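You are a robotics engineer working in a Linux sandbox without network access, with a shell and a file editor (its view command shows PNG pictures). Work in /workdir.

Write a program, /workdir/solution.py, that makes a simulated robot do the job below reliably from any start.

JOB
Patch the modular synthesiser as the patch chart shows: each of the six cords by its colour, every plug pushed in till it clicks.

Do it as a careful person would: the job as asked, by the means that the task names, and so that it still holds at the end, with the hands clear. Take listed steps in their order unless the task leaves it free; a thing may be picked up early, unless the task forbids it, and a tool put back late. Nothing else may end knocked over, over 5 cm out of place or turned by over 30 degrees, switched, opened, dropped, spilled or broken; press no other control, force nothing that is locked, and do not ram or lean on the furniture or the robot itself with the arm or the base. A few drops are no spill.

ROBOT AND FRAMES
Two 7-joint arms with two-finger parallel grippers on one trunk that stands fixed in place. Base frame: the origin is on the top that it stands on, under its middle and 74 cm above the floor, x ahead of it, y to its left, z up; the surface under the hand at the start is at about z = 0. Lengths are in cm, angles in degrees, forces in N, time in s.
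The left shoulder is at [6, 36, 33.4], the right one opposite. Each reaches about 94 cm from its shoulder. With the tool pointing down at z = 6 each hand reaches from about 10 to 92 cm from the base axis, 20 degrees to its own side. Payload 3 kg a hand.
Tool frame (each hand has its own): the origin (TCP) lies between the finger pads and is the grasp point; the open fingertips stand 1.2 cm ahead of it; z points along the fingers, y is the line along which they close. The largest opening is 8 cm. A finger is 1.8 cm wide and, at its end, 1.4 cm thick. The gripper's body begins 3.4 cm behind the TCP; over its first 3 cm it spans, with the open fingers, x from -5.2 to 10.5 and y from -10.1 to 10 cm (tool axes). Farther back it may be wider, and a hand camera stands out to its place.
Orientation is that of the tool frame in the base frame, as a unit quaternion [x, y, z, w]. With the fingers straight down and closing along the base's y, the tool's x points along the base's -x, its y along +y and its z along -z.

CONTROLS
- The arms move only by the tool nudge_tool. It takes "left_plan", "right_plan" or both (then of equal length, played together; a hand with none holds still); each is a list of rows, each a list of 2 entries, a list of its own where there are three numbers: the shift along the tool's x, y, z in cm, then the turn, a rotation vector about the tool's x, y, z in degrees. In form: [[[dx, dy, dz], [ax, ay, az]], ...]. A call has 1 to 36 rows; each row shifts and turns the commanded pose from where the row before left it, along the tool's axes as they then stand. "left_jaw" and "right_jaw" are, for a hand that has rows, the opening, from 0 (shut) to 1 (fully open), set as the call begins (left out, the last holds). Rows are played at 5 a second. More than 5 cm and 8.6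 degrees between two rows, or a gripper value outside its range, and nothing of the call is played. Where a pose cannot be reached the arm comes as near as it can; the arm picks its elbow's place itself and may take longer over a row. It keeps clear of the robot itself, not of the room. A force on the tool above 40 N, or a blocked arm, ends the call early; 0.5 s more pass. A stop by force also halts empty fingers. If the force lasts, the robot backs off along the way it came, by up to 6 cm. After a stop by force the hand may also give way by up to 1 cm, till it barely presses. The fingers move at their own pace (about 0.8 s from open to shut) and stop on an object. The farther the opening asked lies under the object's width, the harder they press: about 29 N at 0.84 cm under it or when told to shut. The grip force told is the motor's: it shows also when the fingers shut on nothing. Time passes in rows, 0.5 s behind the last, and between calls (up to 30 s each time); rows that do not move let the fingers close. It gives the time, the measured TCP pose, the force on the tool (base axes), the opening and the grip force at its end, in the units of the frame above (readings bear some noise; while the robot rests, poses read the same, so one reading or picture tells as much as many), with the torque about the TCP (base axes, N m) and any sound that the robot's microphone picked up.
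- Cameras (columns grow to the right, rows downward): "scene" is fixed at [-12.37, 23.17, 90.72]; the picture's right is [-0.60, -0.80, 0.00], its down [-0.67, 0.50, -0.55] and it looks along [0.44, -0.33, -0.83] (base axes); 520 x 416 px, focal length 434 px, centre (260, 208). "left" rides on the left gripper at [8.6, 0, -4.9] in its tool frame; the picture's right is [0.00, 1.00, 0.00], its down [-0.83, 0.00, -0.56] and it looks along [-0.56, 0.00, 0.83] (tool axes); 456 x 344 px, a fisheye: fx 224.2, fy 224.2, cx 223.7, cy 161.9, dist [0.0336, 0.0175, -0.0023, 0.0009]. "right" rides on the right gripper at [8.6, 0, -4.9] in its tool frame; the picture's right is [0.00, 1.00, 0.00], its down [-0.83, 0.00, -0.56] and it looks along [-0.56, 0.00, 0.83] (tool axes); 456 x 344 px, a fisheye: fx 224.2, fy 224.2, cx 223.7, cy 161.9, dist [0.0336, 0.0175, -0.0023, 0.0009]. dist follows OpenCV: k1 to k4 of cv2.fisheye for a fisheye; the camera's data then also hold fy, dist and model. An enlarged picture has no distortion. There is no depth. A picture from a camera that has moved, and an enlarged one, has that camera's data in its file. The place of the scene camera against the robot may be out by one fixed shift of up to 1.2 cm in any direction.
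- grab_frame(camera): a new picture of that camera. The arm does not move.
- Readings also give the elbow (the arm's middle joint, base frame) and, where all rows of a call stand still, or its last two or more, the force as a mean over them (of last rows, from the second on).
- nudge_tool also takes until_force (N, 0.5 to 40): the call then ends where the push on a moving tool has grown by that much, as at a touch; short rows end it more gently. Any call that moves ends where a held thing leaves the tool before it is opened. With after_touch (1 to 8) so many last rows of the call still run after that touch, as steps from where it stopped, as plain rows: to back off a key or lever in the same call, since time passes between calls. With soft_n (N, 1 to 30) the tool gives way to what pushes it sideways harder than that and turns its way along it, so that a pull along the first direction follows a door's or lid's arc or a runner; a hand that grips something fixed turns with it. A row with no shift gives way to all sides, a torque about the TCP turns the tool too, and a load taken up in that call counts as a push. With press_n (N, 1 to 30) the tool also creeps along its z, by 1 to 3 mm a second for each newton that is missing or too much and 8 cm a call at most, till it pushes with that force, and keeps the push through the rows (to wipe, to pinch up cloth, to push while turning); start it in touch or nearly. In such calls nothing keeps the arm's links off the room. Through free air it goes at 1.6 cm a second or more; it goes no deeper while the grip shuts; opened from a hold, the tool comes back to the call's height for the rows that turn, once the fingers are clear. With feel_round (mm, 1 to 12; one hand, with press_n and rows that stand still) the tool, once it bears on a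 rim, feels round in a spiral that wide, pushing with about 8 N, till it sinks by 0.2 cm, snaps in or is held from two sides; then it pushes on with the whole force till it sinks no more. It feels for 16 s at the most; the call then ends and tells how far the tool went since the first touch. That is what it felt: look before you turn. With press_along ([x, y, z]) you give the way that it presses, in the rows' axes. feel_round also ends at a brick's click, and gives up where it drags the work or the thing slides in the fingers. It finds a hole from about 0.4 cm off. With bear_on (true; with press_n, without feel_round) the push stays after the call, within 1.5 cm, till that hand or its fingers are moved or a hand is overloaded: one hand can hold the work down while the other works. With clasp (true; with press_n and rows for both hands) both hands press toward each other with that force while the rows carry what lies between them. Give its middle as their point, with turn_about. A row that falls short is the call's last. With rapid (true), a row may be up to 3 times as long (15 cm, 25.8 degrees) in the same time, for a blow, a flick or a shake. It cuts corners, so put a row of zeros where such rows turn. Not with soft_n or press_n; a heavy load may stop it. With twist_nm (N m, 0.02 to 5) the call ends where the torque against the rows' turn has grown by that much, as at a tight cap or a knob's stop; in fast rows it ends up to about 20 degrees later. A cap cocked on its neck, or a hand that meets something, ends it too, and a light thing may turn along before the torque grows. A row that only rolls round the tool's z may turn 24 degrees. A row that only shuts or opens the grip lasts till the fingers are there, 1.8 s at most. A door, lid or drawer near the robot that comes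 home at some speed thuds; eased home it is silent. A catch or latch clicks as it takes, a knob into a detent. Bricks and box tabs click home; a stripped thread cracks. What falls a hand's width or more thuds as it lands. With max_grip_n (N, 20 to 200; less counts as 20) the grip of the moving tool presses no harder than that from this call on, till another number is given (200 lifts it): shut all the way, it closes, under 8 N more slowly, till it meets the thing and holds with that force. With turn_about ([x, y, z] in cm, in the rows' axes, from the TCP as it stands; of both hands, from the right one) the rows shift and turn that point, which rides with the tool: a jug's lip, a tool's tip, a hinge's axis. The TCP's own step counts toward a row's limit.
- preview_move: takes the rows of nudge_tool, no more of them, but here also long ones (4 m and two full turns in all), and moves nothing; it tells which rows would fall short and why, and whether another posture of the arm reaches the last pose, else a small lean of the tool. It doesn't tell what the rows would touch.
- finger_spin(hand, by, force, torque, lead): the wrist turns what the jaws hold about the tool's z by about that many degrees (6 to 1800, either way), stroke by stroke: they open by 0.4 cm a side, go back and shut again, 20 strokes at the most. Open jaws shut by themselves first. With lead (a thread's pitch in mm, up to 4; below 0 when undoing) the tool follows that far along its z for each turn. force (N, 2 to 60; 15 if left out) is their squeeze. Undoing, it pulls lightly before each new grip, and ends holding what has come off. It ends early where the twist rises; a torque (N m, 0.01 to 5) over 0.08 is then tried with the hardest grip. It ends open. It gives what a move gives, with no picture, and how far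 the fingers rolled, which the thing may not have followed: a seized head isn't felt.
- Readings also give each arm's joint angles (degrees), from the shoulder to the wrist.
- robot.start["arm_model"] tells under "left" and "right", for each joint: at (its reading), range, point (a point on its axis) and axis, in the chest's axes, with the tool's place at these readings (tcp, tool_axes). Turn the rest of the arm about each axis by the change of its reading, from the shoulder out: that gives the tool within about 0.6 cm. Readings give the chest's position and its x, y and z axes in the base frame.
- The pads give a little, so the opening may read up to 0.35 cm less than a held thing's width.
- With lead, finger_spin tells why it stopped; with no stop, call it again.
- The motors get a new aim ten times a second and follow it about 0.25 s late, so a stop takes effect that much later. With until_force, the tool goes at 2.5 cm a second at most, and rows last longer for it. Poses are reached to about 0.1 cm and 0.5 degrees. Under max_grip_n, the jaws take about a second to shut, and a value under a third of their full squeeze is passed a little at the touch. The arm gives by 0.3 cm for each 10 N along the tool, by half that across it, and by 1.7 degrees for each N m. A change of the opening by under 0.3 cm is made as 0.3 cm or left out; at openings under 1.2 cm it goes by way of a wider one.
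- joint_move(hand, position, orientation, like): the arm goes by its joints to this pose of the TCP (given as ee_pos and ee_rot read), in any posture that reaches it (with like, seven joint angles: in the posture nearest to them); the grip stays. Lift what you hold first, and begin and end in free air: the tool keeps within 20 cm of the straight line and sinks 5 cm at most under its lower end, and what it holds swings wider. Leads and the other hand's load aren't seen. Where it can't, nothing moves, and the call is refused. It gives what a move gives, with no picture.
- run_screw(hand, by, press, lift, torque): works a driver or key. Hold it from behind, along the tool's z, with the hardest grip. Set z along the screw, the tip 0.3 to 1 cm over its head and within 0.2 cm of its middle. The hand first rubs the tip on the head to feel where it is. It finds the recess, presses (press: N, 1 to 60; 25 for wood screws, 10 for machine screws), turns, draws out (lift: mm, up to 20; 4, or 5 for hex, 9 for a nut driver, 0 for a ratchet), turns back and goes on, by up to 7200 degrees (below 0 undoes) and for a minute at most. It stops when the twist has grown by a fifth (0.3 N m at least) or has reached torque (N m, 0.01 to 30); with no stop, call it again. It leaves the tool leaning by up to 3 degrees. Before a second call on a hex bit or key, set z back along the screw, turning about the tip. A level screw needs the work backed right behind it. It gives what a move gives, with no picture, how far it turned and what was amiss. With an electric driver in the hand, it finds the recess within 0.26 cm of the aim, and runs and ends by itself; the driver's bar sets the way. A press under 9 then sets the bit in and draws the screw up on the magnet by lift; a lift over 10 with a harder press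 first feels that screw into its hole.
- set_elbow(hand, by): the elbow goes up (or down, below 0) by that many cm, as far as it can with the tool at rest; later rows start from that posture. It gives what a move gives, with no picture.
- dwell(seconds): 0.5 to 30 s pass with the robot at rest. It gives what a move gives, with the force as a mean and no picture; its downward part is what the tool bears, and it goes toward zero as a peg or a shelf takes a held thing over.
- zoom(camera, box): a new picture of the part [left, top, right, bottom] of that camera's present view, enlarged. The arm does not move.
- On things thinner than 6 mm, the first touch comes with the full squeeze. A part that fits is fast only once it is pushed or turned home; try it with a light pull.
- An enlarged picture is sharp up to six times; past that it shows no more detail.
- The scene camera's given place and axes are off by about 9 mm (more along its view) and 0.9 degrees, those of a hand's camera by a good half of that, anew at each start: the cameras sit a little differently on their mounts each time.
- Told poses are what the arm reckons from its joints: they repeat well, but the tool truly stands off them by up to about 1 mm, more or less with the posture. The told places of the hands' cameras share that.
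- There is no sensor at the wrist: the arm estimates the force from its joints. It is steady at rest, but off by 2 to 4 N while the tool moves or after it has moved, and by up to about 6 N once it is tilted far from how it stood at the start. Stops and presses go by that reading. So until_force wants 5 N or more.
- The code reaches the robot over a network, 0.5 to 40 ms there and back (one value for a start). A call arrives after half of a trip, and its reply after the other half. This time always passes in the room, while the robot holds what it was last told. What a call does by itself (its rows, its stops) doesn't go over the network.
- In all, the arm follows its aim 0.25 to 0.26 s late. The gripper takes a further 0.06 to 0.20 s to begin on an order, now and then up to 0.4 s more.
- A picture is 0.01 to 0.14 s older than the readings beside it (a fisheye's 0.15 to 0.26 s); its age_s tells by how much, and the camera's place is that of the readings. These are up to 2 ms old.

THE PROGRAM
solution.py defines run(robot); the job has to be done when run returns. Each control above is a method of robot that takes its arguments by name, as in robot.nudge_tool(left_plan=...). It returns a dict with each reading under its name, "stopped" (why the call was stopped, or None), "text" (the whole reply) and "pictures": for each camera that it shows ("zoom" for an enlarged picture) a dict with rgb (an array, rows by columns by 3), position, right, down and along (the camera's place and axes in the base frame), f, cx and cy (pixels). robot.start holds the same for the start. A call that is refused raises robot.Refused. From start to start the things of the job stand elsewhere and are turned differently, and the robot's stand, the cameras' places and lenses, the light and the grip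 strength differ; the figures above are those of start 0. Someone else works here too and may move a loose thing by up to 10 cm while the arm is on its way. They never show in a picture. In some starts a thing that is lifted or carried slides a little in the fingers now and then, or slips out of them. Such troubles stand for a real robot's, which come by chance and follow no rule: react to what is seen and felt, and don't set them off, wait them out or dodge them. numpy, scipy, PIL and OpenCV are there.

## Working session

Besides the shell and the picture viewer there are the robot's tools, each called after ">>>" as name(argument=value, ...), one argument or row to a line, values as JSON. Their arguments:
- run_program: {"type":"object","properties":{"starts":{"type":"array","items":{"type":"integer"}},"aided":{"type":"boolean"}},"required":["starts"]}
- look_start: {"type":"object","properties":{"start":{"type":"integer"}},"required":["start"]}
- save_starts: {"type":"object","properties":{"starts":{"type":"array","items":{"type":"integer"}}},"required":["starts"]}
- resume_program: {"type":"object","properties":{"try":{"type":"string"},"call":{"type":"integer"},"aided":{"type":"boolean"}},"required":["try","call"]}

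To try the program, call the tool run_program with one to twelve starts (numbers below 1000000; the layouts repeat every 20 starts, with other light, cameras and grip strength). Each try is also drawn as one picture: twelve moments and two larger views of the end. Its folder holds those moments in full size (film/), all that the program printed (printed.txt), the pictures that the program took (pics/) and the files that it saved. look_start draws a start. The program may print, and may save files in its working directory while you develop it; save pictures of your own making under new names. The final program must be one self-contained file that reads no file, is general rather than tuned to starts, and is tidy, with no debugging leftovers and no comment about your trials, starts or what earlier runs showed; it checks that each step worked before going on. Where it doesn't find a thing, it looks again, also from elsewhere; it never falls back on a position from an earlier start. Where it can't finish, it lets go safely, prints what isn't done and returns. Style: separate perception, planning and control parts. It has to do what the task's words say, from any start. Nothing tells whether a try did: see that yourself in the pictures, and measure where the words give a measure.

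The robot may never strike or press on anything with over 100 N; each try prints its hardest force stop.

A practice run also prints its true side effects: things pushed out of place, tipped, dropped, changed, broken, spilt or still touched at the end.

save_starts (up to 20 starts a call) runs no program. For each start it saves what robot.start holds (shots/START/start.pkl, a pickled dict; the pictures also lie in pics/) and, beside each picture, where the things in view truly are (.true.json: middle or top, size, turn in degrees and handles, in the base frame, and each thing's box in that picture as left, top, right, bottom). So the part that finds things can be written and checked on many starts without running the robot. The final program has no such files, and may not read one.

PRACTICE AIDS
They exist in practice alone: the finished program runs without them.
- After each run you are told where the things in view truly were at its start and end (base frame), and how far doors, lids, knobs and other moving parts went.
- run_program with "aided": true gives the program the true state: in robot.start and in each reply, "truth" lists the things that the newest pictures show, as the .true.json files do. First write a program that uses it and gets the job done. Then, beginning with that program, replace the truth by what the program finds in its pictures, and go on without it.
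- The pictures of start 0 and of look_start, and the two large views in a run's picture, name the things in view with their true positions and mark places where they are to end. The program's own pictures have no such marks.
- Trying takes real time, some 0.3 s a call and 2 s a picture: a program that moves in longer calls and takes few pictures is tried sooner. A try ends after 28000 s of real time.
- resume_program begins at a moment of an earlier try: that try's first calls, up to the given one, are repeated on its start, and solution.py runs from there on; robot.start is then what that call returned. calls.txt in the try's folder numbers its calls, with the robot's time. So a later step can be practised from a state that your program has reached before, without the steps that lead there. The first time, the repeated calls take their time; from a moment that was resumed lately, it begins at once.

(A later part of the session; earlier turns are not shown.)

```bash
cd /workdir; sed -n 1,300p dev/src/30_plan.py
```

```text
# ======================================================================================
# Planning
# ======================================================================================


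def hand_spheres(opening):
    """Spheres (x, y, z, radius) that cover the gripper, in the tool frame; the camera comes last."""
    fingers = [(0, side * (opening / 2 + out), z, radius) for side in (-1, 1)
               for out, z, radius in ((0.65, 0.25, 0.95), (1.0, -1.2, 1.1), (1.5, -2.6, 1.3))]
    palm = [(0, y, -5.5, 2.4) for y in np.linspace(-8.4, 8.4, 7)] + [(0, y, -8.0, 3.4) for y in (-7, -3.5, 0, 3.5, 7)]
    flange = [(0, 0, z, 5.2) for z in (-13, -18, -23)]
    return np.array(fingers + palm + flange + [(-3.5, 0, -7.3, 2.6), (5.0, 0, -8.0, 1.8), (8.6, 0, -5.2, 2.5)])


HAND_SPHERES = len(hand_spheres(0))
GRIPPER, UPPER_ARM = np.arange(HAND_SPHERES), HAND_SPHERES + np.arange(3)
WRIST, HOUSING = HAND_SPHERES + np.arange(6, 9), HAND_SPHERES + np.arange(9, 11)
BELOW_ELBOW = np.r_[GRIPPER, HAND_SPHERES + np.arange(3, 9)]
PARKED = {"left": np.array([-15.0, -45, 0, 115, 0, 105, 0]), "right": np.array([15.0, -45, 0, 115, 0, 105, 0])}
SWIVELS = ((0, 0.0), (80, 1.0), (-80, 1.0))
FENCE_AHEAD, FENCE_ASIDE, FENCE_LEAST = 76.0, 64.0, 51.0
AIM_ABOVE = 12.0
LOOP_HEIGHT = 10.5


class Arm:
    """Kinematics and bulk of one arm."""

    def __init__(self, model, chest, rng):
        self.rest = np.array(model["at"])
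        self.low, self.high = np.array(model["range"]).T
        self.points = np.array(model["point"]) + chest
        self.axes = unit(np.array(model["axis"], float))
        self.cross = np.array([np.cross(np.eye(3), axis) for axis in self.axes])
        self.tool = frame(np.array(model["tcp"]) + chest, model["tool_axes"][2], model["tool_axes"][0])
        self.shoulder, upper, elbow, wrist = self.points[1:5]
        crook = wrist + self.axes[4] * ((elbow - wrist) @ self.axes[4])
        self.bulk = [(2, self.shoulder + t * (upper - self.shoulder), 8.5) for t in (0.1, 0.45, 0.8)]
        self.bulk += [(3, elbow, 9.0), (3, crook, 7.5)]
        self.bulk += [(4, crook + t * (wrist - crook), r) for t, r in ((0.25, 7), (0.5, 7.5), (0.75, 9), (1, 9))]
        self.bulk += [(0, self.shoulder + side * self.axes[1], 9.5) for side in (-11, 11)]
        self.stock = rng.uniform([-130, -65, -90, 30, -125, -10, -195], [130, 65, 90, 165, 125, 160, 105], (40000, 7))
        self.stock[:, [2, 4]] *= rng.uniform(0.2, 1, (len(self.stock), 1))
        self.index = cKDTree(self.features(self.forward(self.stock)[0]))

    @staticmethod
    def features(poses):
        return np.concatenate([origin(poses) / 18, poses[:, :3, 2], 0.6 * poses[:, :3, 0]], 1)

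    def forward(self, joints):
        """Tool poses, and the motion of each link since the model's posture."""
        angles = np.radians(joints - self.rest)[..., None, None]
        steps = np.tile(np.eye(4), (len(joints), 7, 1, 1))
        steps[..., :3, :3] += np.sin(angles) * self.cross + (1 - np.cos(angles)) * (self.cross @ self.cross)
        steps[..., :3, 3] = self.points - (steps[..., :3, :3] @ self.points[..., None])[..., 0]
        for k in range(1, 7):
            steps[:, k] = steps[:, k - 1] @ steps[:, k]
        return steps[:, 6] @ self.tool, steps

    def seeds(self, poses, count):
        """Stock postures whose tool stands near each pose."""
        return self.stock[self.index.query(self.features(poses), count)[1]]

    def solve(self, poses, joints, rounds, swivel=0.0):
        """Damped inverse kinematics that shuns the limits and tends to a swivel of the elbow; tells which poses are reached."""
        for left in range(rounds, -1, -1):
            tool, links = self.forward(joints)
            twist = np.radians(rotation_vector(poses[:, :3, :3] @ np.swapaxes(tool[:, :3, :3], 1, 2)))
            error = np.concatenate([(origin(poses) - origin(tool)) / 30, twist], 1)
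            if not left:
                return joints, length(error) < 0.004
            axes = (links[..., :3, :3] @ self.axes[..., None])[..., 0]
            points = (links[..., :3, :3] @ self.points[..., None])[..., 0] + origin(links)
            across = np.concatenate([np.cross(axes, origin(tool)[:, None] - points) / 30, axes], 2)
            jacobian = np.swapaxes(across, 1, 2)
            wish = np.maximum(self.low + 25 - joints, 0) - np.maximum(joints - self.high + 25, 0)
            wish[:, 2] += 0.1 * (swivel - joints[:, 2])
            wish = np.radians(wish)[..., None] * (left > 3)
            step = wish + across @ np.linalg.solve(jacobian @ across + 1e-3 * np.eye(6), error[..., None] - jacobian @ wish)
            step = np.degrees(step[..., 0])
            step /= np.maximum(1, np.abs(step).max(1, keepdims=True) / 25)
            joints = np.clip(joints + step, self.low, self.high)

    def margin(self, joints):
        return (np.minimum(joints - self.low, self.high - joints) * [1, 1, 1, 1.5, 1, 1, 1]).min(-1)

    def spheres(self, joints, opening):
        """Centres and radii of spheres round the gripper, the links from the shoulder out, and the shoulder's housing."""
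        tool, links = self.forward(joints)
        hand = hand_spheres(opening)
        bulk = np.stack([carry(links[:, link], centre) for link, centre, _ in self.bulk], 1)
        return np.concatenate([carry(tool, hand[:, :3]), bulk], 1), np.r_[hand[:, 3], [r for *_, r in self.bulk]]


class World:
    """What the arms must not touch, as named boxes with rounded edges."""

    def __init__(self, arms):
        self.boxes = {}
        self.put("table", shift(30, 0, -50), (200, 200, 50))
        self.put("post", shift(z=60), (0, 0, 60), 6.5)
        self.put("post clamp", shift(z=6), (2, 0, 3), 5.5)
        for hand, arm in arms.items():
            x, y, z = arm.shoulder
            self.put(f"{hand} foot", shift(x - 4, y), (4, 0, 6), 9)
            self.put(f"{hand} column", shift(x, y, z / 2), (0, 0, z / 2), 10)
        self.put("fence ahead", shift(x=FENCE_AHEAD + 50), (50, 200, 200))

    def put(self, name, pose, half, rounding=0.0):
        self.boxes[name] = (inverse(pose), np.array(half, float), rounding)

    def fence(self, left, right):
        """Keeps the arms between two upright planes."""
        self.put("fence left", shift(y=left + 50), (200, 50, 200))
        self.put("fence right", shift(y=right - 50), (200, 50, 200))

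    def drop(self, prefix):
        self.boxes = {name: box for name, box in self.boxes.items() if not name.startswith(prefix)}

    def distance(self, points, without=()):
        """Signed distance from each point to the nearest box whose name starts with none of `without`."""
        flat = np.ascontiguousarray(points.reshape(-1, 3).T)
        nearest = np.full(flat.shape[1], np.inf)
        for name, (back, half, rounding) in self.boxes.items():
            if not name.startswith(tuple(without)):
                over = np.abs(back[:3, :3] @ flat + back[:3, 3:]) - half[:, None]
                outside = np.sqrt((np.maximum(over, 0) ** 2).sum(0))
                nearest = np.minimum(nearest, outside + np.minimum(over.max(0), 0) - rounding)
        return nearest.reshape(points.shape[:-1])


def sphere_gaps(first, second):
    """Gaps between all pairs of two batches of spheres."""
    (a, a_radii), (b, b_radii) = first, second
    squares = (a ** 2).sum(-1)[:, :, None] + (b ** 2).sum(-1)[:, None] - 2 * a @ np.swapaxes(b, 1, 2)
    return np.sqrt(np.maximum(squares, 0)) - a_radii[:, None] - b_radii


class Chain:
    """Poses that a hand passes on straight lines, the arm's postures there, and how awkward they are."""

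    def __init__(self, hand, poses, joints, costs, choice=None):
        self.choice = int(np.argmin(costs)) if choice is None else choice
        self.hand, self.cost = hand, costs[self.choice]
        self.poses, self.joints = np.stack(np.broadcast_arrays(*poses))[:, self.choice], joints[:, self.choice]


class Motion:
    """Finds postures and collision-free ways for one arm at a time."""

    def __init__(self, start):
        self.rng = np.random.default_rng(0)
        chest = np.array(start["chest position"])
        self.arms = {hand: Arm(start["arm_model"][hand], chest, self.rng) for hand in HANDS}
        self.world = World(self.arms)
        self.shunned = {hand: [] for hand in HANDS}

    def gaps(self, hand, joints, opening, other=None, without=()):
        """For each posture, the arm's gaps to the world, to itself and to the other arm (`other` tells how both stand);
        then, less strictly kept, from the wrist to the shoulder and from the hand down to where cords may loop."""
        centres, radii = self.arms[hand].spheres(joints, opening)
        gripper, wrist, upper_arm, housing = ((centres[:, part], radii[part]) for part in (GRIPPER, WRIST, UPPER_ARM, HOUSING))
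        gaps = [self.world.distance(centres[:, BELOW_ELBOW], without) - radii[BELOW_ELBOW],
                self.world.distance(centres[:, UPPER_ARM], (hand,)) - radii[UPPER_ARM],
                sphere_gaps(gripper, upper_arm),
                np.full(len(joints), 99.0) if other is None else
                sphere_gaps((centres, radii), self.arms[OTHER[hand]].spheres(other[OTHER[hand]][None], 8)) - 1.5,
                sphere_gaps(wrist, housing) + 4,
                centres[:, GRIPPER, 2] - radii[GRIPPER] - LOOP_HEIGHT]
        return np.stack([gap.reshape(len(joints), -1).min(1) for gap in gaps], 1)

    def clearance(self, hand, joints, opening, other):
        return self.gaps(hand, joints, opening, other)[:, :4].min(1)

    def fits(self, poses, opening, without=()):
        """Whether there is room for the gripper at the poses."""
        spheres = hand_spheres(opening)
        return (self.world.distance(carry(poses, spheres[:, :3]), without) > spheres[:, 3]).all(-1)

    def stage(self, hand, poses, opening, now=None, other=None, without=(), tries=3, swivel=0.0, tethered=False):
        """Postures for chains of poses, poses[step][choice], that follow one another on straight lines.

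        Returns joints[step][choice] and a cost for each choice, infinite where it can't be done.
        """
        arm, poses = self.arms[hand], np.stack(np.broadcast_arrays(*poses))
        steps, count = poses.shape[:2]
        best, costs = np.zeros((steps, count, 7)), np.full(count, np.inf)
        free = np.flatnonzero(self.fits(poses, opening, without).all(0))
        if not len(free):
            return best, costs
        joints = arm.seeds(poses[0, free], tries + 1)
        if now is not None:
            joints[:, -1] = now
        choice, joints = np.repeat(free, tries + 1), joints.reshape(-1, 7)
        chain, cost = np.zeros((0, len(choice), 7)), np.zeros(len(choice))
        for step in range(steps):
            before = joints
            joints, reached = arm.solve(poses[step, choice], before, 12 if step else 24, swivel)
            gaps = self.gaps(hand, joints, opening, other, without)
            margin, gap = arm.margin(joints), gaps[:, :4].min(1)
            cost += (squared(22 - margin, 8) + squared(abs(joints[:, 2]), 70)) / steps
            cost += np.maximum(1.5 - gap, 0) / steps + squared(3 - gaps[:, 4], 2.5)
            cost += sum(1.5 * (length(joints - posture) < 30) for posture in self.shunned[hand])
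            if step:
                reached &= np.abs(joints - before)[:, :6].max(1) < 60
            elif now is not None:
                cost += length(joints - now) / 150 + tethered * squared(abs(joints[:, 6] - now[6]) - 100, 40)
            good = reached & (margin > 7) & (gap > 0)
            chain = np.concatenate([chain, joints[None]])[:, good]
            choice, joints, cost = choice[good], joints[good], cost[good]
            if not len(choice):
                return best, costs
        for k in np.argsort(-cost):
            best[:, choice[k]], costs[choice[k]] = chain[:, k], cost[k]
        return best, costs

    def best(self, hand, poses, price, opening, now=None, without=(), tethered=False):
        """The cheapest of several chains, with the other arm parked; the elbow swings out only where that helps."""
        chains = []
        for swivel, cost in SWIVELS:
            joints, costs = self.stage(hand, poses, opening, now, PARKED, without, swivel=swivel, tethered=tethered)
            chains.append(Chain(hand, poses, joints, costs + price + cost))
            if chains[0].cost < np.min(price) + 3:
                break
        return min(chains, key=lambda chain: chain.cost)

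    def route(self, hand, start, goal, opening, other, rule=None):
        """Postures to pass through by joint moves, or None; `rule` tells for tool poses whether the load allows them."""
        arm = self.arms[hand]
        ends = np.array([start, goal])
        tools = arm.forward(ends)[0]
        room = self.gaps(hand, ends, opening, other) - 0.3

        def allowed(joints):
            wanted = np.minimum(2.5, (room + length(joints[:, None] - ends)[..., None] / 25).min(1))
            good = (self.gaps(hand, joints, opening, other) > wanted).all(1)
            return good if rule is None else good & rule(arm.forward(joints)[0])

        def passable(a, b):
            share = np.linspace(0, 1, int(np.abs(b - a).max() / 2.5) + 4)[:, None]
            joints = a + share * (b - a)
            path = origin(arm.forward(joints)[0])
            straight = length(path - path[0] - share * (path[-1] - path[0])).max() < 17
            return straight and path[:, 2].min() > min(path[0, 2], path[-1, 2]) - 3.5 and allowed(joints[1:-1]).all()

        if passable(start, goal):
            return [goal]
        share = self.rng.uniform(0, 1, (500, 1))
        share[:160] = share[:160].round()
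        between = start + share * (goal - start)
        places = arm.forward(between)[0]
        places[:, :3, 3] = origin(tools[0]) + share * (origin(tools[1]) - origin(tools[0]))
        places[:, :3, 3] += (self.rng.normal(0, 10, (500, 3)) + [0, 0, 8]) * self.rng.uniform(0.2, 1.6, (500, 1))
        vias, reached = arm.solve(places, between, 12)
        vias = np.concatenate([vias[reached], between + self.rng.normal(0, 20, between.shape)])
        vias = vias[arm.margin(vias) > 7]
        nodes = np.concatenate([ends, vias[allowed(vias)][:260]]) if len(vias) else ends
        weights = length(nodes[:, None] - nodes) + 40
        checked = set()
        for _ in range(900):
            distances, previous = dijkstra(weights, indices=0, return_predecessors=True)
            if np.isinf(distances[1]):
                break
            path = [1]
            while path[0]:
                path.insert(0, previous[path[0]])
            for a, b in zip(path, path[1:]):
                if (a, b) not in checked and not passable(nodes[a], nodes[b]):
                    weights[a, b] = weights[b, a] = np.inf
                    break
                checked.add((a, b))
            else:
                return list(nodes[path[1:]])
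        return None

    def in_sight(self, eyes, points, joints):
        """Whether nothing known stands between eyes and points; `joints` holds the arms that may."""
        eyes, points = np.broadcast_arrays(eyes, points)
        span = length(points - eyes)[..., None, None]
        samples = points[..., None, :] + (eyes - points)[..., None, :] * (np.geomspace(2.5 / 60, 0.9, 14)[:, None])
        clear = (self.world.distance(samples, ("table", "unseen", "fence")) > 0).all(-1)
        way = (points - eyes)[..., None, :] / span
        for hand, posture in joints.items():
            centres, radii = self.arms[hand].spheres(posture[None], 8)
            offset = centres[0] - eyes[..., None, :]
            along = (offset * way).sum(-1)
            hit = (along > 0) & (along < span[..., 0]) & (length(offset) > radii)
            clear &= ~(hit & ((offset ** 2).sum(-1) - along ** 2 < radii ** 2)).any(-1)
        return clear

    def viewpoint(self, hand, mount, target, distance, direction, spread, postures):
        """A posture from which the hand's camera sees a target from about that distance and direction."""
        direction = unit(np.asarray(direction, float))
        offsets = unit(direction + self.rng.normal(0, np.radians(spread) / 1.5, (90, 3)))
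        eyes = target + offsets * distance
        poses = [frame(eyes, -offsets, self.rng.normal(size=eyes.shape)) @ turn("x", -AIM_ABOVE) @ inverse(mount)]
        joints, costs = self.stage(hand, poses, 8, postures[hand], postures, tries=2)
        costs += 2 * (np.degrees(length(offsets - direction)) / spread) ** 2
```

```bash
cd /workdir; sed -n 300,600p dev/src/30_plan.py
```

```text
        costs += 2 * (np.degrees(length(offsets - direction)) / spread) ** 2
        costs[~self.in_sight(eyes, target, {OTHER[hand]: postures[OTHER[hand]]})] = np.inf
        costs[self.clearance(hand, joints[0], 8, postures) < 2.5] = np.inf
        return Chain(hand, poses, joints, costs)


# Where the tools stand in the frame of the plug that they hold: the giver upright or, at a cost, leaning a little;
# the taker lengthwise; and the taker when it lets a plug fall flat.
GIVE = frame((0.8, 0, 0.1), (-1, 0, 0), (0, 0, 1))
GIVES = ((GIVE, 0.0), (shift(-0.15, 0, -0.8) @ turn("y", -10) @ shift(0.4, 0, 0.8) @ GIVE, 1.0),
         (shift(-0.42, 0, -0.7) @ turn("y", 8) @ shift(0.4, 0, 0.8) @ GIVE, 1.0))
TAKE = shift(z=-2.2)
SLANTING = shift(z=PIN_LENGTH) @ turn("y", -50) @ shift(z=-PIN_LENGTH) @ TAKE
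TAIL = np.array([0, 0, -BARREL_LENGTH - SLEEVE_LENGTH])
PICK_OPENING, TAKE_OPENING, LOOSE_OPENING = 2.5, 4.5, 1.9
ROLL = 42.0
FINGERTIP, FINGER_HALF_WIDTH = 1.2, 0.9
HOVER, AIM_HEIGHT, OVER_PLUGS, OUT_OF_LOOPS, FULL_DROP, HANGING = 7.0, 2.4, 16.0, 26.0, 35.0, 43.0
# Costs up to which a step is easy, and up to which it is still worth a try.
EASY, UTMOST = 4.0, 12.0

# `thing` is a lying plug or piece of cord, `hold` the tool's pose in its frame, `part` what the fingers close on,
# `opening` how wide they come down, and `drop` how far the cord will hang from them.
Grasp = namedtuple("Grasp", "thing hold part opening drop", defaults=("barrel", PICK_OPENING, FULL_DROP))
Transfer = namedtuple("Transfer", "cost grasp pick offer take jack insertion landing")
# What bears on one cord: what is seen of it, its open jacks and where its seated end is; all seated plugs;
# points on the other cords, on those of them that are plugged in and on all lying plugs; where it has gone wrong
# with this cord; and how the arms stand.
Scene = namedtuple("Scene", "seen jacks anchor seated litter loops blobs failures postures")


def lifted(pose, height):
    """The same pose at another height."""
    return shift(z=height - pose[..., 2, 3]) @ pose


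def between(first, second, share):
    """A pose on the straight way from one pose to another."""
    change = inverse(first) @ second
    return first @ at(origin(change) * share) @ spin(rotation_vector(change) * share)


def nearest(points, others):
    """For each point, how far it is on the table to the nearest of the others."""
    return cKDTree(others[:, :2]).query(points[..., :2])[0] if len(others) else np.full(points.shape[:-1], 99.0)


def squared_up(grip):
    """A plug's pose in the tool frame once the flat pads have closed on it."""
    return frame(origin(grip) * [1, 0, 1], grip[:3, 2] * [1, 0, 1], grip[:3, 0] * [1, 0, 1])


def loose_grasps(thing, part, middle=0.0, drop=FULL_DROP):
    """Pairs of a grasp and its cost: from both ends, leaning, and skew so that the jaws turn the thing as they close."""
    radius, depth = (CORD_RADIUS, CORD_RADIUS) if part == "cord" else (BARREL_RADIUS, BARREL_RADIUS - 0.15)
    way, skew, lean = grid((0, 180), (0, -30, 30, -55, 55), (0, -12, 16, 30, 42))
    corner = shift(FINGER_HALF_WIDTH * np.sign(lean), 0, -FINGERTIP)
    holds = shift(-depth, 0, middle) @ turn("x", way + skew) @ turn("y", lean - 90) @ corner
    openings = 1 + 2 * (radius + FINGER_HALF_WIDTH * abs(np.sin(np.radians(skew)))) / np.cos(np.radians(skew))
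    return [(Grasp(thing, hold, part, max(opening, PICK_OPENING), drop), cost)
            for hold, opening, cost in zip(holds, openings, squared(abs(lean), 26) + abs(skew) / 25)]


def crowding(tools, scene, openings=PICK_OPENING, on_cord=False):
    """For each tool pose, the cost of setting the open hand down among other things, or where a grasp has failed before."""
    openings, on_cord = np.reshape(openings, (-1, 1)), np.reshape(on_cord, (-1, 1))
    side, x, y = grid((-1, 1), (-0.5, 0.5), (0.35, 1.05))
    tips = origin(tools[:, None] @ shift(x, side * (y + openings / 2), FINGERTIP)).reshape(-1, 2, 4, 3)
    blobs, litter, own = (nearest(tips, points).min(-1) for points in (scene.blobs, scene.litter, origin(scene.seen.marks)))
    costs = (squared(0.95 - blobs, 0.12) + squared(1.7 - litter, 1.2) + on_cord * squared(0.85 - own, 0.2)).sum(1)
    body = carry(tools, [(0, y, -4) for y in range(-8, 9, 4)] + [(8, 0, -4)])
    costs += squared(5 - nearest(body, scene.loops).min(-1), 3.5)
    return np.minimum(costs, 10) + sum(4.0 * (length(origin(tools) - place) < 1.2) for place in scene.failures)


def leash(start, anchor, slack=25.0):
    """A rule for the tool poses of a carrying hand: the cord hangs clear, or stays slack towards its anchor."""
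    if anchor is None:
        return lambda tools: tools[:, 2, 3] > min(start[2], HANGING) - 5
    most = max(slack, length(start - anchor) + 1)
    return lambda tools: (length(origin(tools) - anchor) < most) & (tools[:, 2, 3] > OVER_PLUGS - 2)


def leash_to_jack(start, anchor, landing):
    """The same for the way from the handover to the jack."""
    return leash(start, anchor) if landing is None else leash(start, origin(landing), CORD_LENGTH + 1)


class Planner:
    """Works out how a plug gets from the table through both hands into its jack."""

    def __init__(self, motion, panel):
        self.motion, self.world, self.panel = motion, motion.world, panel

    def mouth(self, jack):
        return carry(self.panel, JACKS[jack])

    def anchor(self, jack):
        """Where the cord leaves a plug that sits in the jack."""
        return self.mouth(jack) - TAIL

    def joined(self, first, end, second, rule):
        """Whether there is a way from a step of one chain to the start of the next."""
        return self.motion.route(first.hand, first.joints[end], second.joints[0], 2, PARKED, rule) is not None

    def pick(self, hand, grasp, scene, extra=0.0):
        """Down by way of a sidelong look to a grasp and up again, till the cord hangs free or else towards its anchor."""
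        tool = grasp.thing @ grasp.hold
        if scene.anchor is None:
            x, y, z, roll = grid((0, 10, 20, -8), (0, -12, 12, -24, 24), (HANGING, HANGING - 12), (-ROLL, ROLL))
            tops, price = shift(x, y) @ lifted(tool, z), np.hypot(x, y) / 20 + (HANGING - z) / 6
        else:
            share, z, roll = grid((0.2, 0.4, 0.6), (24, 18), (-ROLL, ROLL))
            tops, price = at((scene.anchor - origin(tool)) * [1, 1, 0] * share[:, None]) @ lifted(tool, z), share + (24 - z) / 8
        hover = tool @ shift(z=-HOVER)
        look = hover @ turn("z", roll)
        poses = [lifted(look, OVER_PLUGS), look, tool, hover] + [between(hover, tops, share) for share in (1 / 3, 2 / 3, 1)]
        price = price + extra + crowding(tool[None], scene, grasp.opening, grasp.part == "cord")
        return self.motion.best(hand, poses, price, grasp.opening, scene.postures[hand], ("table",))

    def insertion(self, hand, jack, cord_way, seated, astride=False):
        """Down into a jack, with the side where the cord leaves the fingers turned about the given way,
        or with the fingers astride a cord that runs that way."""
        tools = self.panel @ at(JACKS[jack]) @ turn("z", np.arange(0, 360, 10)) @ DOWNWARD @ TAKE
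        off = np.degrees(np.arccos(np.clip(-tools[:, :3, 0] @ cord_way, -1, 1)))
        price = squared(75 - abs(off - 90), 20) if astride else squared(off - 25, 75)
        for other in set(seated) - {jack}:
            x, y, _ = carry(inverse(tools), self.mouth(other)).T
            price += 1.5 * ((x > 0) & (x < 6) & (abs(y) < 1.6)) + squared(4.2 - np.hypot(2 * x, y), 0.8)
        poses = [lifted(tools, OVER_PLUGS), shift(z=AIM_HEIGHT) @ tools, tools]
        return self.motion.best(hand, poses, price, LOOSE_OPENING, None, ("synth", f"plug {jack}"))

    def pickers(self, jacks, seated, limit):
        """The hands whose partner can put a plug into one of the jacks, within a limit of cost if either can."""
        costs = {OTHER[hand]: min(self.insertion(hand, jack, self.panel[:3, 0], seated).cost for jack in jacks) for hand in HANDS}
        return [hand for hand, cost in costs.items() if cost < max(limit, min(costs.values()) + 1)]

    def handover(self, pick, hold, insertion, anchor, landing):
        """The giver's chain (lay the cord, offer, draw back) and the taker's (look twice, line up, take, roll both ways)."""
        motion, giver, taker, count = self.motion, pick.hand, insertion.hand, 300
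        if landing is None:
            places = anchor + motion.rng.uniform([-11, -12, 12], [7, 12, 17], (count, 3))
            price = squared(length(places - anchor) - 16, 3)
        else:
            places = carry(landing, motion.rng.uniform([20, -6, -22], [26, 6, -13], (count, 3)))
            price = squared(length(places - origin(landing)) - 27, 3)
        outward = np.sign(motion.arms[giver].shoulder[1]) * 90
        azimuth, tilt, roll = motion.rng.uniform([outward - 90, 52, -25], [outward + 90, 88, 25], (count, 3)).T
        level = at(places) @ turn("z", azimuth) @ turn("y", 180 - tilt) @ turn("z", 180)
        give, take = level @ turn("z", roll) @ hold, level @ TAKE
        offers = [give, give @ shift(3, 0, -8)]
        wait = take @ shift(3, 0, -6)
        takes = [wait @ turn("z", -ROLL), wait @ turn("z", ROLL), take @ shift(z=-3), take,
                 take @ turn("z", -ROLL), take @ turn("z", ROLL)]
        if landing is not None:
            over = at(origin(landing) - carry(level, (0, 0, -7))) @ give
            offers[:0] = lifted(over, HANGING), lifted(over, FULL_DROP + 1), between(lifted(over, FULL_DROP + 1), give, 0.5)
        offer_joints, costs = motion.stage(giver, offers, 3, pick.joints[-1], tries=2, tethered=landing is None)
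        costs += price + squared(abs(roll), 30)
        kept = np.argsort(costs)[:100]
        offers, takes = [poses[kept] for poses in offers], [poses[kept] for poses in takes]
        take_joints, take_costs = motion.stage(taker, takes, TAKE_OPENING, insertion.joints[0], tries=2)
        offer_joints, costs = offer_joints[:, kept], costs[kept] + take_costs
        for offer, take in ((-2, 0), (-2, 1), (-2, 3), (-1, 4), (-1, 5)):
            gaps = sphere_gaps(motion.arms[giver].spheres(offer_joints[offer], 3),
                               motion.arms[taker].spheres(take_joints[take], 3))
            gaps[:, :HAND_SPHERES, :HAND_SPHERES] = np.inf
            costs += np.where(gaps.min((1, 2)) < 1.5, np.inf, squared(5 - gaps.min((1, 2)), 3))
        for hand, chain in ((giver, offer_joints), (taker, take_joints)):
            for joints in chain:
                costs[motion.clearance(hand, joints, 3, PARKED) < 1] = np.inf
        for _ in range(4):
            offer, take = Chain(giver, offers, offer_joints, costs), Chain(taker, takes, take_joints, costs)
            if np.isinf(offer.cost) or (
                    self.joined(pick, -1, offer, leash(origin(pick.poses[-1]), anchor))
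                    and self.joined(take, 3, insertion, leash_to_jack(origin(take.poses[3]), anchor, landing))):
                return offer, take
            log('     no route')  #DBG
            costs[offer.choice] = np.inf
        offer.cost = np.inf
        return offer, take

    def resting(self, plugs, pickers, scene, scatter):
        """For places where a plug might lie, give or take a scatter, how hard it would be to pick up."""
        room = self.world.distance(carry(plugs, [(0, 0, -4), (0, 0, 0), (0, 0, 4)]), ("table",)).min(1)
        costs, free = np.where(room > 3, squared(5 + scatter - room, 3), np.inf), room > 3
        costs += squared(4 + scatter - nearest(origin(plugs), scene.litter), 2.6)
        costs += squared(11 - nearest(origin(plugs), scene.loops), 5)
        costs += sum(2.0 * (length(origin(plugs) - place) < 5) for place in scene.failures)
        others = scene.blobs[nearest(scene.blobs, origin(scene.seen.blobs)) > 0]
        for side, back in ((0, 0), (1.2, 0.8), (-1.2, 0.8), (0, 1.8)):
            places = plugs[free] @ shift(0, side * scatter, -back * scatter) @ turn("x", -8 * side * scatter)
            least = np.full(len(places), 8.0)
            for hand in pickers:
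                for hold, price in GIVES:
                    hard = least > price + 0.5
                    tools = places[hard] @ hold
                    poses = [tools, lifted(tools @ shift(z=-HOVER), OVER_PLUGS)]
                    picks = self.motion.stage(hand, poses, PICK_OPENING, None, PARKED, ("table",), 1)[1]
                    least[hard] = np.minimum(least[hard], picks + price)
            costs[free] += 0.4 * least + 0.15 * crowding(places @ GIVE, scene._replace(blobs=others))
        return costs

    def landings(self, scene, limit):
        """Triples of cost, first jack and a place where the cord's other plug may wait; the best first."""
        options = []
        for first, second in (scene.jacks, scene.jacks[::-1]):
            angle, reach = grid(np.arange(0, 360, 10), (18.0, 21.0, 24.0, 27.0))
            plugs = at(self.mouth(first) * [1, 1, 0]) @ turn("z", angle) @ shift(reach, 0, BARREL_RADIUS) @ LYING
            costs = self.resting(plugs, self.pickers([second], scene.seated, limit), scene, 3) + squared(reach - 24, 3)
            options += [(cost, first, plug) for cost, plug in zip(costs, plugs) if cost < 18]
        return sorted(options, key=lambda option: option[0])

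    def transfer(self, scene, limit):
        """The best way to get one of the lying plugs into one of the open jacks; None if there is none."""
        plans, landings = [], None
        grasps = [(Grasp(plug, hold), price) for plug in scene.seen.plugs for hold, price in GIVES]
        for giver in self.pickers(scene.jacks, scene.seated, limit) if grasps else ():
            pick, grasp = min(((self.pick(giver, grasp, scene, price), grasp) for grasp, price in grasps),
                              key=lambda pair: pair[0].cost)
            log('   plan', giver, 'pick', round(pick.cost, 1), 'crowd', crowding((grasp.thing @ grasp.hold)[None], scene)[0].round(1), 'lean', rotation_vector(inverse(GIVE) @ grasp.hold)[1].round(), 'limit', limit)  #DBG
            if pick.cost > limit:
                continue
            if landings is None:
                landings = self.landings(scene, limit) if scene.anchor is None else [(0, scene.jacks[0], None)] * 3
            tried = 0
            for cost, jack, landing in landings:
                if tried == 8 or any(plan.cost < cost + pick.cost + 4 for plan in plans):
                    break
                cord_way = self.panel[:3, 0] if landing is None else landing[:3, 2]
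                insertion = self.insertion(OTHER[giver], jack, cord_way, scene.seated)
                if np.isfinite(insertion.cost):
                    offer, take = self.handover(pick, grasp.hold, insertion, scene.anchor, landing)
                    log('     try', jack, 'landing', round(cost, 1), '' if landing is None else origin(landing)[:2], 'insertion', round(insertion.cost, 1), 'handover', round(offer.cost, 1), origin(take.poses[3]), take.poses[3][:3, 2])  #DBG
                    tried, cost = tried + 1, cost + pick.cost + insertion.cost + offer.cost
                    plans.append(Transfer(cost, grasp, pick, offer, take, jack, insertion, landing))
        return min((plan for plan in plans if np.isfinite(plan.cost)), key=lambda plan: plan.cost, default=None)

    def staging(self, hand, grasp, now, scene, limit):
        """A chain that lays a held cord out so that its plug is easy to take."""
        rng, count = self.motion.rng, 700
        if scene.anchor is None:
            x, y, way = rng.uniform([8, -70, 0], [52, 70, 360], (count, 3)).T
            plugs = shift(x, y, BARREL_RADIUS) @ turn("z", way) @ LYING
            cord = carry(plugs, np.linspace((0, 0, -4), (0, 0, -24), 9))
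            room = self.world.distance(cord, ("table",)).min(1)
            price = squared(6 - room, 4) + squared(3 - nearest(cord, scene.litter).min(1), 2.5)
            plugs, price = plugs[room > 1], price[room > 1]
        else:
            angle, reach, way = rng.uniform([0, 14, -50], [360, 26, 50], (count // 2, 3)).T
            plugs = at(scene.anchor * [1, 1, 0]) @ turn("z", angle) @ shift(reach, 0, BARREL_RADIUS) @ turn("z", way) @ LYING
            price = squared(abs(way), 50)
        price = price + self.resting(plugs, self.pickers(scene.jacks, scene.seated, limit), scene, 3 if grasp.part == "cord" else 1)
        plugs, price = plugs[np.argsort(price)[:120]], np.sort(price)[:120]
        if grasp.part == "cord":
            # The two ends hang from either side of the fingers; laid down crosswise, they come to lie apart.
            plugs, price = np.repeat(plugs, 2, 0), np.repeat(price, 2)
            hold = turn("x", np.resize((90, -90), len(plugs)) + rng.uniform(-30, 30, len(plugs))) @ shift(x=1.5) @ GIVE
            over, down = plugs @ hold, plugs @ shift(z=-0.8 * grasp.drop) @ hold
        else:
            hold = inverse(squared_up(inverse(grasp.hold)))
            over, down = plugs @ shift(z=-22) @ hold, plugs @ hold
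        low, touch = shift(z=4) @ down, lifted(over, grasp.drop + 1)
        poses = [lifted(over, HANGING), touch, between(touch, low, 0.5)] if scene.anchor is None else [lifted(down, OVER_PLUGS)]
        return self.motion.best(hand, poses + [low, down], price, PICK_OPENING, now, ("table",), scene.anchor is not None)

    def restaging(self, scene, limit):
        """A grasp on a plug or the cord, its pick and a better way to lay it out; None if there is none."""
        options = [(grasp, price + extra) for plug in scene.seen.plugs
                   for part, middle, extra in (("barrel", -1.0, 0), ("barrel", -2.0, 0), ("sleeve", -3.75, 0.8))
                   for grasp, price in loose_grasps(plug, part, middle)]
        for piece in scene.seen.pieces if scene.anchor is None else ():
            ends = origin(scene.seen.blobs) - origin(piece) if len(scene.seen.blobs) else 9 * piece[None, :3, 2]
            end = ends[length(ends).argmin()]
            midway = length(end) / 15 + 3 * (1 - abs(unit(end) @ piece[:3, 2]))
            options += [(grasp, price + 1.5 + midway)
                        for grasp, price in loose_grasps(piece, "cord", drop=max(FULL_DROP + 1 - length(end), 20))]
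        if not options:
            return None
        grasps, price = zip(*options)
        tools = np.array([grasp.thing @ grasp.hold for grasp in grasps])
        price = price + crowding(tools, scene, [grasp.opening for grasp in grasps], [grasp.part == "cord" for grasp in grasps])
        costs = np.concatenate([price + np.min([self.motion.stage(hand, [tools @ shift(z=-HOVER), tools], PICK_OPENING, None, PARKED,
                                                                  ("table",), 2, swivel)[1] + cost for swivel, cost in SWIVELS], 0)
                                for hand in HANDS])
        tried = dict.fromkeys(HANDS, 0)
        for k in np.argsort(costs)[:min(40, np.isfinite(costs).sum())]:
            hand, grasp = HANDS[k // len(grasps)], grasps[k % len(grasps)]
            if tried[hand] == 4:
                continue
            pick = self.pick(hand, grasp, scene)
            if pick.cost < limit:
                tried[hand] += 1
                staging = self.staging(hand, grasp, pick.joints[-1], scene, limit)
                log('   restage', hand, grasp.part + str(round(np.degrees(np.arcsin(abs(grasp.hold[2, 1]))))), round(grasp.drop), origin(grasp.thing)[:2], pick.poses[2][:3, 2], 'costs', round(costs[k], 1), round(pick.cost, 1), round(staging.cost, 1), origin(staging.poses[0])[:2], origin(staging.poses[-1])[:2], limit)  #DBG
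                if staging.cost < limit + 4 and self.joined(pick, -1, staging, leash(origin(pick.poses[-1]), scene.anchor)):
                    return grasp, pick, staging
        return None
```

```bash
cd /workdir; cat dev/src/10_base.py dev/src/40_ctrl.py
```

```text
"""Patch a modular synthesiser as its chart shows.

A plug lies on its side but has to go in from above, so one hand picks it up and passes it to
the other, which takes it lengthwise, measures how it sits in the fingers and pushes it home.
Lengths are in cm, angles in degrees; poses are 4x4 matrices and may come in batches.
"""
from collections import namedtuple

import cv2
import numpy as np
from scipy import ndimage, optimize
from scipy.sparse.csgraph import dijkstra
from scipy.spatial import cKDTree
from scipy.spatial.transform import Rotation
import pickle, time, os  #DBG
np.set_printoptions(precision=2, suppress=True, linewidth=200)  #DBG
def log(*a):  #DBG
    with open('log.txt', 'a') as f: print(*a, file=f)  #DBG

# ======================================================================================
# Geometry and the shapes of the things in the job
# ======================================================================================


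def shift(x=0.0, y=0.0, z=0.0):
    """Pure translations."""
    offset = np.stack(np.broadcast_arrays(x, y, z), -1)
    result = np.tile(np.eye(4), offset.shape[:-1] + (1, 1))
    result[..., :3, 3] = offset
    return result


def at(points):
    """Pure translations to the given points."""
    return shift(*np.moveaxis(np.asarray(points, float), -1, 0))


def spin(vectors):
    """Pure rotations from rotation vectors."""
    vectors = np.asarray(vectors, float)
    result = np.tile(np.eye(4), vectors.shape[:-1] + (1, 1))
    matrices = Rotation.from_rotvec(vectors.reshape(-1, 3), degrees=True).as_matrix()
    result[..., :3, :3] = matrices.reshape(vectors.shape + (3,))
    return result


def turn(axis, angles):
    """Pure rotations about the axis 'x', 'y' or 'z'."""
    return spin(np.asarray(angles, float)[..., None] * np.eye(3)["xyz".index(axis)])


def tweak(numbers):
    """The pose made of a shift and a rotation vector."""
    return at(numbers[:3]) @ spin(numbers[3:6])


def inverse(pose):
    return np.linalg.inv(pose)


def origin(pose):
    return pose[..., :3, 3]


def carry(pose, points):
    """Points given in a pose's frame, expressed in its parent's."""
    points = np.asarray(points, float)
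    moved = points @ np.swapaxes(pose[..., :3, :3], -1, -2)
    return moved + (origin(pose)[..., None, :] if pose.ndim > 2 and points.ndim > 1 else origin(pose))


def length(vectors):
    return np.linalg.norm(vectors, axis=-1)


def unit(vectors):
    return vectors / np.maximum(length(vectors), 1e-9)[..., None]


def rotation_vector(pose):
    return Rotation.from_matrix(pose[..., :3, :3]).as_rotvec(degrees=True)


def heading(vectors):
    return np.degrees(np.arctan2(vectors[..., 1], vectors[..., 0]))


def frame(position, z_axis, x_hint):
    """Poses with the given z axis and their x axis as near to the hint as it can be."""
    position, z_axis, x_hint = np.broadcast_arrays(position, unit(np.asarray(z_axis, float)), x_hint)
    y_axis = unit(np.cross(z_axis, x_hint))
    result = at(position)
    result[..., :3, :3] = np.stack([np.cross(y_axis, z_axis), y_axis, z_axis], -1)
    return result


def squared(values, scale):
    """A cost that is 0 up to 0 and 1 at `scale`."""
    return (np.maximum(values, 0) / scale) ** 2


def grid(*axes):
    """All combinations of the given values, as one flat array per axis."""
    return [values.ravel() for values in np.meshgrid(*axes, indexing="ij")]


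class Mishap(Exception):
    """A step did not do what it should."""


class Impasse(Mishap):
    """No step is found that would help."""


HANDS = ("left", "right")
OTHER = {"left": "right", "right": "left"}
UP = np.array([0.0, 0.0, 1.0])
DOWNWARD = turn("y", 180)

# Panel frame: on the panel's middle, x towards its back, y towards its first module.
PANEL_HEIGHT = 5.0
CASE_HALF = (8.3, 21.9)
MODULE_WIDTH = 6.8
MODULE_COLOURS = ((222, 220, 205), (55, 85, 130), (208, 188, 62), (62, 125, 80), (155, 50, 42), (185, 185, 183))
MODULE_MIDDLES = MODULE_WIDTH * (2.5 - np.arange(6))
KNOB_ROW, UPPER_ROW, LOWER_ROW = 2.8, -1.2, -5.0
JACK_PLACES = {
    "KEYS PITCH": (0, 1, UPPER_ROW), "KEYS GATE": (0, -1, LOWER_ROW),
    "OSCILLATOR PITCH": (1, 1, UPPER_ROW), "OSCILLATOR SQUARE": (1, -1, UPPER_ROW),
    "OSCILLATOR TRIANGLE": (1, 0, LOWER_ROW),
    "ENVELOPE GATE": (2, 1, UPPER_ROW), "ENVELOPE INVERSE": (2, -1, UPPER_ROW), "ENVELOPE OUT": (2, 0, LOWER_ROW),
    "WOBBLE SINE": (3, -1, UPPER_ROW), "WOBBLE RAMP": (3, 1, LOWER_ROW),
    "FILTER SWEEP": (4, 1, UPPER_ROW), "FILTER OUT": (4, -1, UPPER_ROW), "FILTER INPUT": (4, 0, LOWER_ROW),
    "AMPLIFIER INPUT": (5, 1, UPPER_ROW), "AMPLIFIER OUT": (5, -1, UPPER_ROW), "AMPLIFIER LEVEL": (5, 0, LOWER_ROW),
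}
JACKS = {name: np.array([row, MODULE_MIDDLES[module] + side * MODULE_WIDTH / 4, 0.0])
         for name, (module, side, row) in JACK_PLACES.items()}
JACK_POINTS = np.array(list(JACKS.values()))
HOLE_RADIUS = 0.25

# Chart frame: in the middle of its lower edge, x up the sheet, y to its left, z out of it.
CHART_HALF_WIDTH, CHART_HEIGHT, CHART_SLOPE = 21.3, 30.6, 60.0
CHART_HEADER, CHART_ROWS = 25.8, {UPPER_ROW: 21.85, LOWER_ROW: 17.65}
LEGEND_SIDE, LEGEND_TOP, LEGEND_STEP = 16.75, 11.75, 1.97
CORD_COLOURS = {"red": (205, 45, 35), "yellow": (238, 190, 45), "blue": (45, 90, 165),
                "green": (55, 145, 70), "orange": (235, 115, 35), "purple": (115, 55, 150)}

# Plug frame: in the middle of the barrel's front face, z towards the pin's tip.
PIN_LENGTH, PIN_RADIUS = 1.4, 0.175
BARREL_LENGTH, BARREL_RADIUS = 2.7, 0.6
SLEEVE_LENGTH, SLEEVE_RADII = 1.1, (0.36, 0.26)
CORD_LENGTH, CORD_RADIUS = 33.0, 0.175
LYING = frame(np.zeros(3), (1, 0, 0), UP)

# Gloss washes a paint out and shade deepens it, so each covers a stretch of chroma; so do wood and all that is grey.
CORD_PAINTS = {"red": ((0.47, 0.41), (0.97, 0.8)), "yellow": ((0.14, 0.8), (0.21, 1.4)),
               "blue": ((-0.075, -0.16), (-0.35, -0.58)), "green": ((-0.16, 0.25), (-0.5, 0.26)),
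               "orange": ((0.38, 0.64), (0.58, 1.3)), "purple": ((0.24, -0.01), (0.33, -0.35))}
BACKGROUND = ((0.01, 0.04), (0.25, 0.7))
WOOD = (200, 165, 110)


# ======================================================================================
# Control
# ======================================================================================

STILL = [[0, 0, 0], [0, 0, 0]]


class Rig:
    """The robot's arms, grippers and cameras, with its newest readings."""

    def __init__(self, robot):
        self.robot, self.state = robot, robot.start
        self.lenses, self.mounts = {}, {}
        for hand in HANDS:
            self.lenses[hand] = robot.start["pictures"].get(hand) or robot.grab_frame(camera=hand)["pictures"][hand]
            self.mounts[hand] = inverse(self.pose(hand)) @ told_pose(self.lenses[hand])
        self.corrections = {hand: np.eye(4) for hand in HANDS}
        self.casts = {camera: np.zeros(2) for camera in HANDS + ("scene",)}
        self.aims = {hand: self.pose(hand) for hand in HANDS}
        self.settled, self.clicks, self.pops = False, 0, 0
        self.shots = 0  #DBG

    def pose(self, hand):
        pose = at(self.state[f"{hand}_ee_pos"])
        pose[:3, :3] = Rotation.from_quat(self.state[f"{hand}_ee_rot"]).as_matrix()
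        return pose

    def joints(self, hand):
        return np.array(self.state[f"{hand}_joint angles"])

    def postures(self):
        return {hand: self.joints(hand) for hand in HANDS}

    def width(self, hand):
        return self.state[f"{hand}_width"]

    def force(self, hand):
        return np.array(self.state[f"{hand}_force"])

    def mount(self, hand):
        return self.mounts[hand] @ self.corrections[hand]

    def call(self, control, **arguments):
        self.state = getattr(self.robot, control)(**arguments)
        self.settled = control == "dwell"
        sounds = self.state["text"].partition("heard:")[2].partition("\n")[0]
        self.clicks += "snap" in sounds or "click" in sounds
        self.pops += sounds.count("pop")
        extra = [l for l in self.state['text'].split('\n') if not l.startswith(('left_', 'right_', 'chest', 'time_s', 'left joints', 'right joints', 'left ', 'right '))]  #DBG
        for h in HANDS:  #DBG
            if h + '_plan' in arguments or arguments.get('hand') == h: log(f"   t={self.state['time_s']} {control} {h} p {origin(self.pose(h))} F {self.force(h)} w {self.width(h)} q {self.joints(h).round().astype(int)}", self.state['stopped'] or '', extra or '')  #DBG
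        return self.state

    def play(self, hand, rows, opening=None, **options):
        """Plays rows; returns why they stopped early, if they did."""
        if opening is not None:
            options[f"{hand}_jaw"] = float(np.clip(opening / 8, 0, 1))
        for first in range(0, len(rows), 36):
            if self.call("nudge_tool", **{f"{hand}_plan": rows[first:first + 36]}, **options)["stopped"]:
                break
        return self.state["stopped"]

    def go(self, hand, *targets, step=3.0, loaded=False, **options):
        """Leads the tool through targets on straight lines; returns why it stopped early, if it did.

        A `loaded` arm gives, so then the way starts from where the tool was last sent, not from where it stands.
        """
        rows, here = [], self.aims[hand] if loaded else self.pose(hand)
        for target in targets:
            change = inverse(here) @ target
            way, twist = origin(change), rotation_vector(change)
            count = int(max(1, np.ceil(length(way) / step), np.ceil(length(twist) / 7.5)))
            rows += [[carry(spin(-twist * k / count), way / count).tolist(), (twist / count).tolist()] for k in range(count)]
            here = target
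        stopped = self.play(hand, rows, **options)
        self.aims[hand] = self.pose(hand) if stopped else here
        return stopped

    def move(self, hand, *targets, **options):
        """A straight move through free air that has to arrive."""
        for _ in range(2):
            stopped = self.go(hand, *targets, **options)
            miss = inverse(self.pose(hand)) @ targets[-1]
            if not stopped and length(origin(miss)) < 0.4 and length(rotation_vector(miss)) < 2.5:
                return
            if stopped or length(origin(miss)) > 2.5:
                break
            log('   MISS', origin(miss), rotation_vector(miss))  #DBG
            targets, options["loaded"] = targets[-1:], False
        raise Mishap(f"the {hand} hand fell short ({stopped or 'out of reach'})")

    def swing(self, hand, pose, joints):
        """A move by the joints to a pose, in about the given posture; False if the robot refuses it."""
        quaternion = Rotation.from_matrix(pose[:3, :3]).as_quat()
        try:
            self.call("joint_move", hand=hand, position=origin(pose).tolist(), orientation=quaternion.tolist(),
                      like=joints.tolist())
        except self.robot.Refused as refusal:  #DBG
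            log('   REFUSED', hand, origin(pose), pose[:3, 2], joints.round(1).tolist(), 'from', self.joints(hand).tolist(), 'other', self.joints(OTHER[hand]).tolist(), refusal); return False  #DBG
        except self.robot.Refused:
            return False
        if np.abs(self.joints(hand) - joints).max() > 8: log('   POSTURE wanted', joints.round().astype(int))  #DBG
        if self.state["stopped"] or length(origin(self.pose(hand)) - origin(pose)) > 1.5:
            raise Mishap(f"the {hand} arm was stopped ({self.state['stopped']})")
        return True

    def grip(self, hand, opening):
        """Sets the jaws and returns the opening they come to."""
        self.play(hand, [STILL] * 3, opening)
        return self.width(hand)

    def press(self, hand, force, feel=None):
        """Pushes straight down, either feeling round by so many mm or giving way sideways."""
        manner = dict(feel_round=feel) if feel else dict(soft_n=2)
        self.play(hand, [STILL] * 7, press_n=force, press_along=(-self.pose(hand)[2, :3]).tolist(), **manner)

    def settle(self):
        if not self.settled:
            self.call("dwell", seconds=0.5)

    def look(self, camera, target=None, radius=None, tag=''):
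        """A picture, for a hand's camera enlarged round a target if one is given."""
        self.settle()
        if target is None:
            reply = self.robot.grab_frame(camera=camera)
            picture = reply["pictures"][camera]
        else:
            lens = View(self.lenses[camera]).placed(self.pose(camera) @ self.mount(camera))
            size = np.array(lens.rgb.shape[1::-1])
            half = np.clip(lens.focal[0] * np.arctan2(radius, length(target - lens.eye)), 30, size[1] / 2)
            middle = np.clip(lens.project(target), half, size - half)
            reply = self.robot.zoom(camera=camera, box=[int(round(v)) for v in np.r_[middle - half, middle + half]])
            picture = reply["pictures"]["zoom"]
        view = View(picture, cast=self.casts[camera])
        if camera in HANDS:
            view = view.placed(view.pose @ self.corrections[camera])
        self.shots += 1  #DBG
        name = f'v{self.shots:03d}_{tag}_{camera}'  #DBG
        log('   shot', name)  #DBG
        pickle.dump(dict(picture=dict(picture), pose=view.pose, tools={h: self.pose(h) for h in HANDS}, joints={h: self.joints(h) for h in HANDS}, widths={h: self.width(h) for h in HANDS}, truth=reply.get('truth'), target=target, mounts=self.mounts, cast=view.cast, note=getattr(self, 'note', None)), open(name + '.pkl', 'wb'))  #DBG
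        self.truth = reply.get('truth')  #DBG
        return view
def true_thing(rig, colour, near):  #DBG
    T = (rig.truth['things'] if isinstance(rig.truth, dict) else rig.truth) or []  #DBG
    return min((x for x in T if x['name'] == colour + ' patch plug'), key=lambda x: length(np.array(x['centre']) - near), default=None)  #DBG
def true_plug(rig, colour, plug):  #DBG
    c = carry(plug, (0, 0, -1.2)); t = true_thing(rig, colour, c)  #DBG
    return '' if t is None else f"ERR {-carry(inverse(plug @ shift(z=-1.2)), t['centre'])} tilt {round(float(np.degrees(np.arccos(abs(plug[2, 2]))) - t['tilt']), 1)}"  #DBG
def true_grip(rig, colour, hand, grip):  #DBG
    return true_plug(rig, colour, rig.pose(hand) @ grip)  #DBG
```

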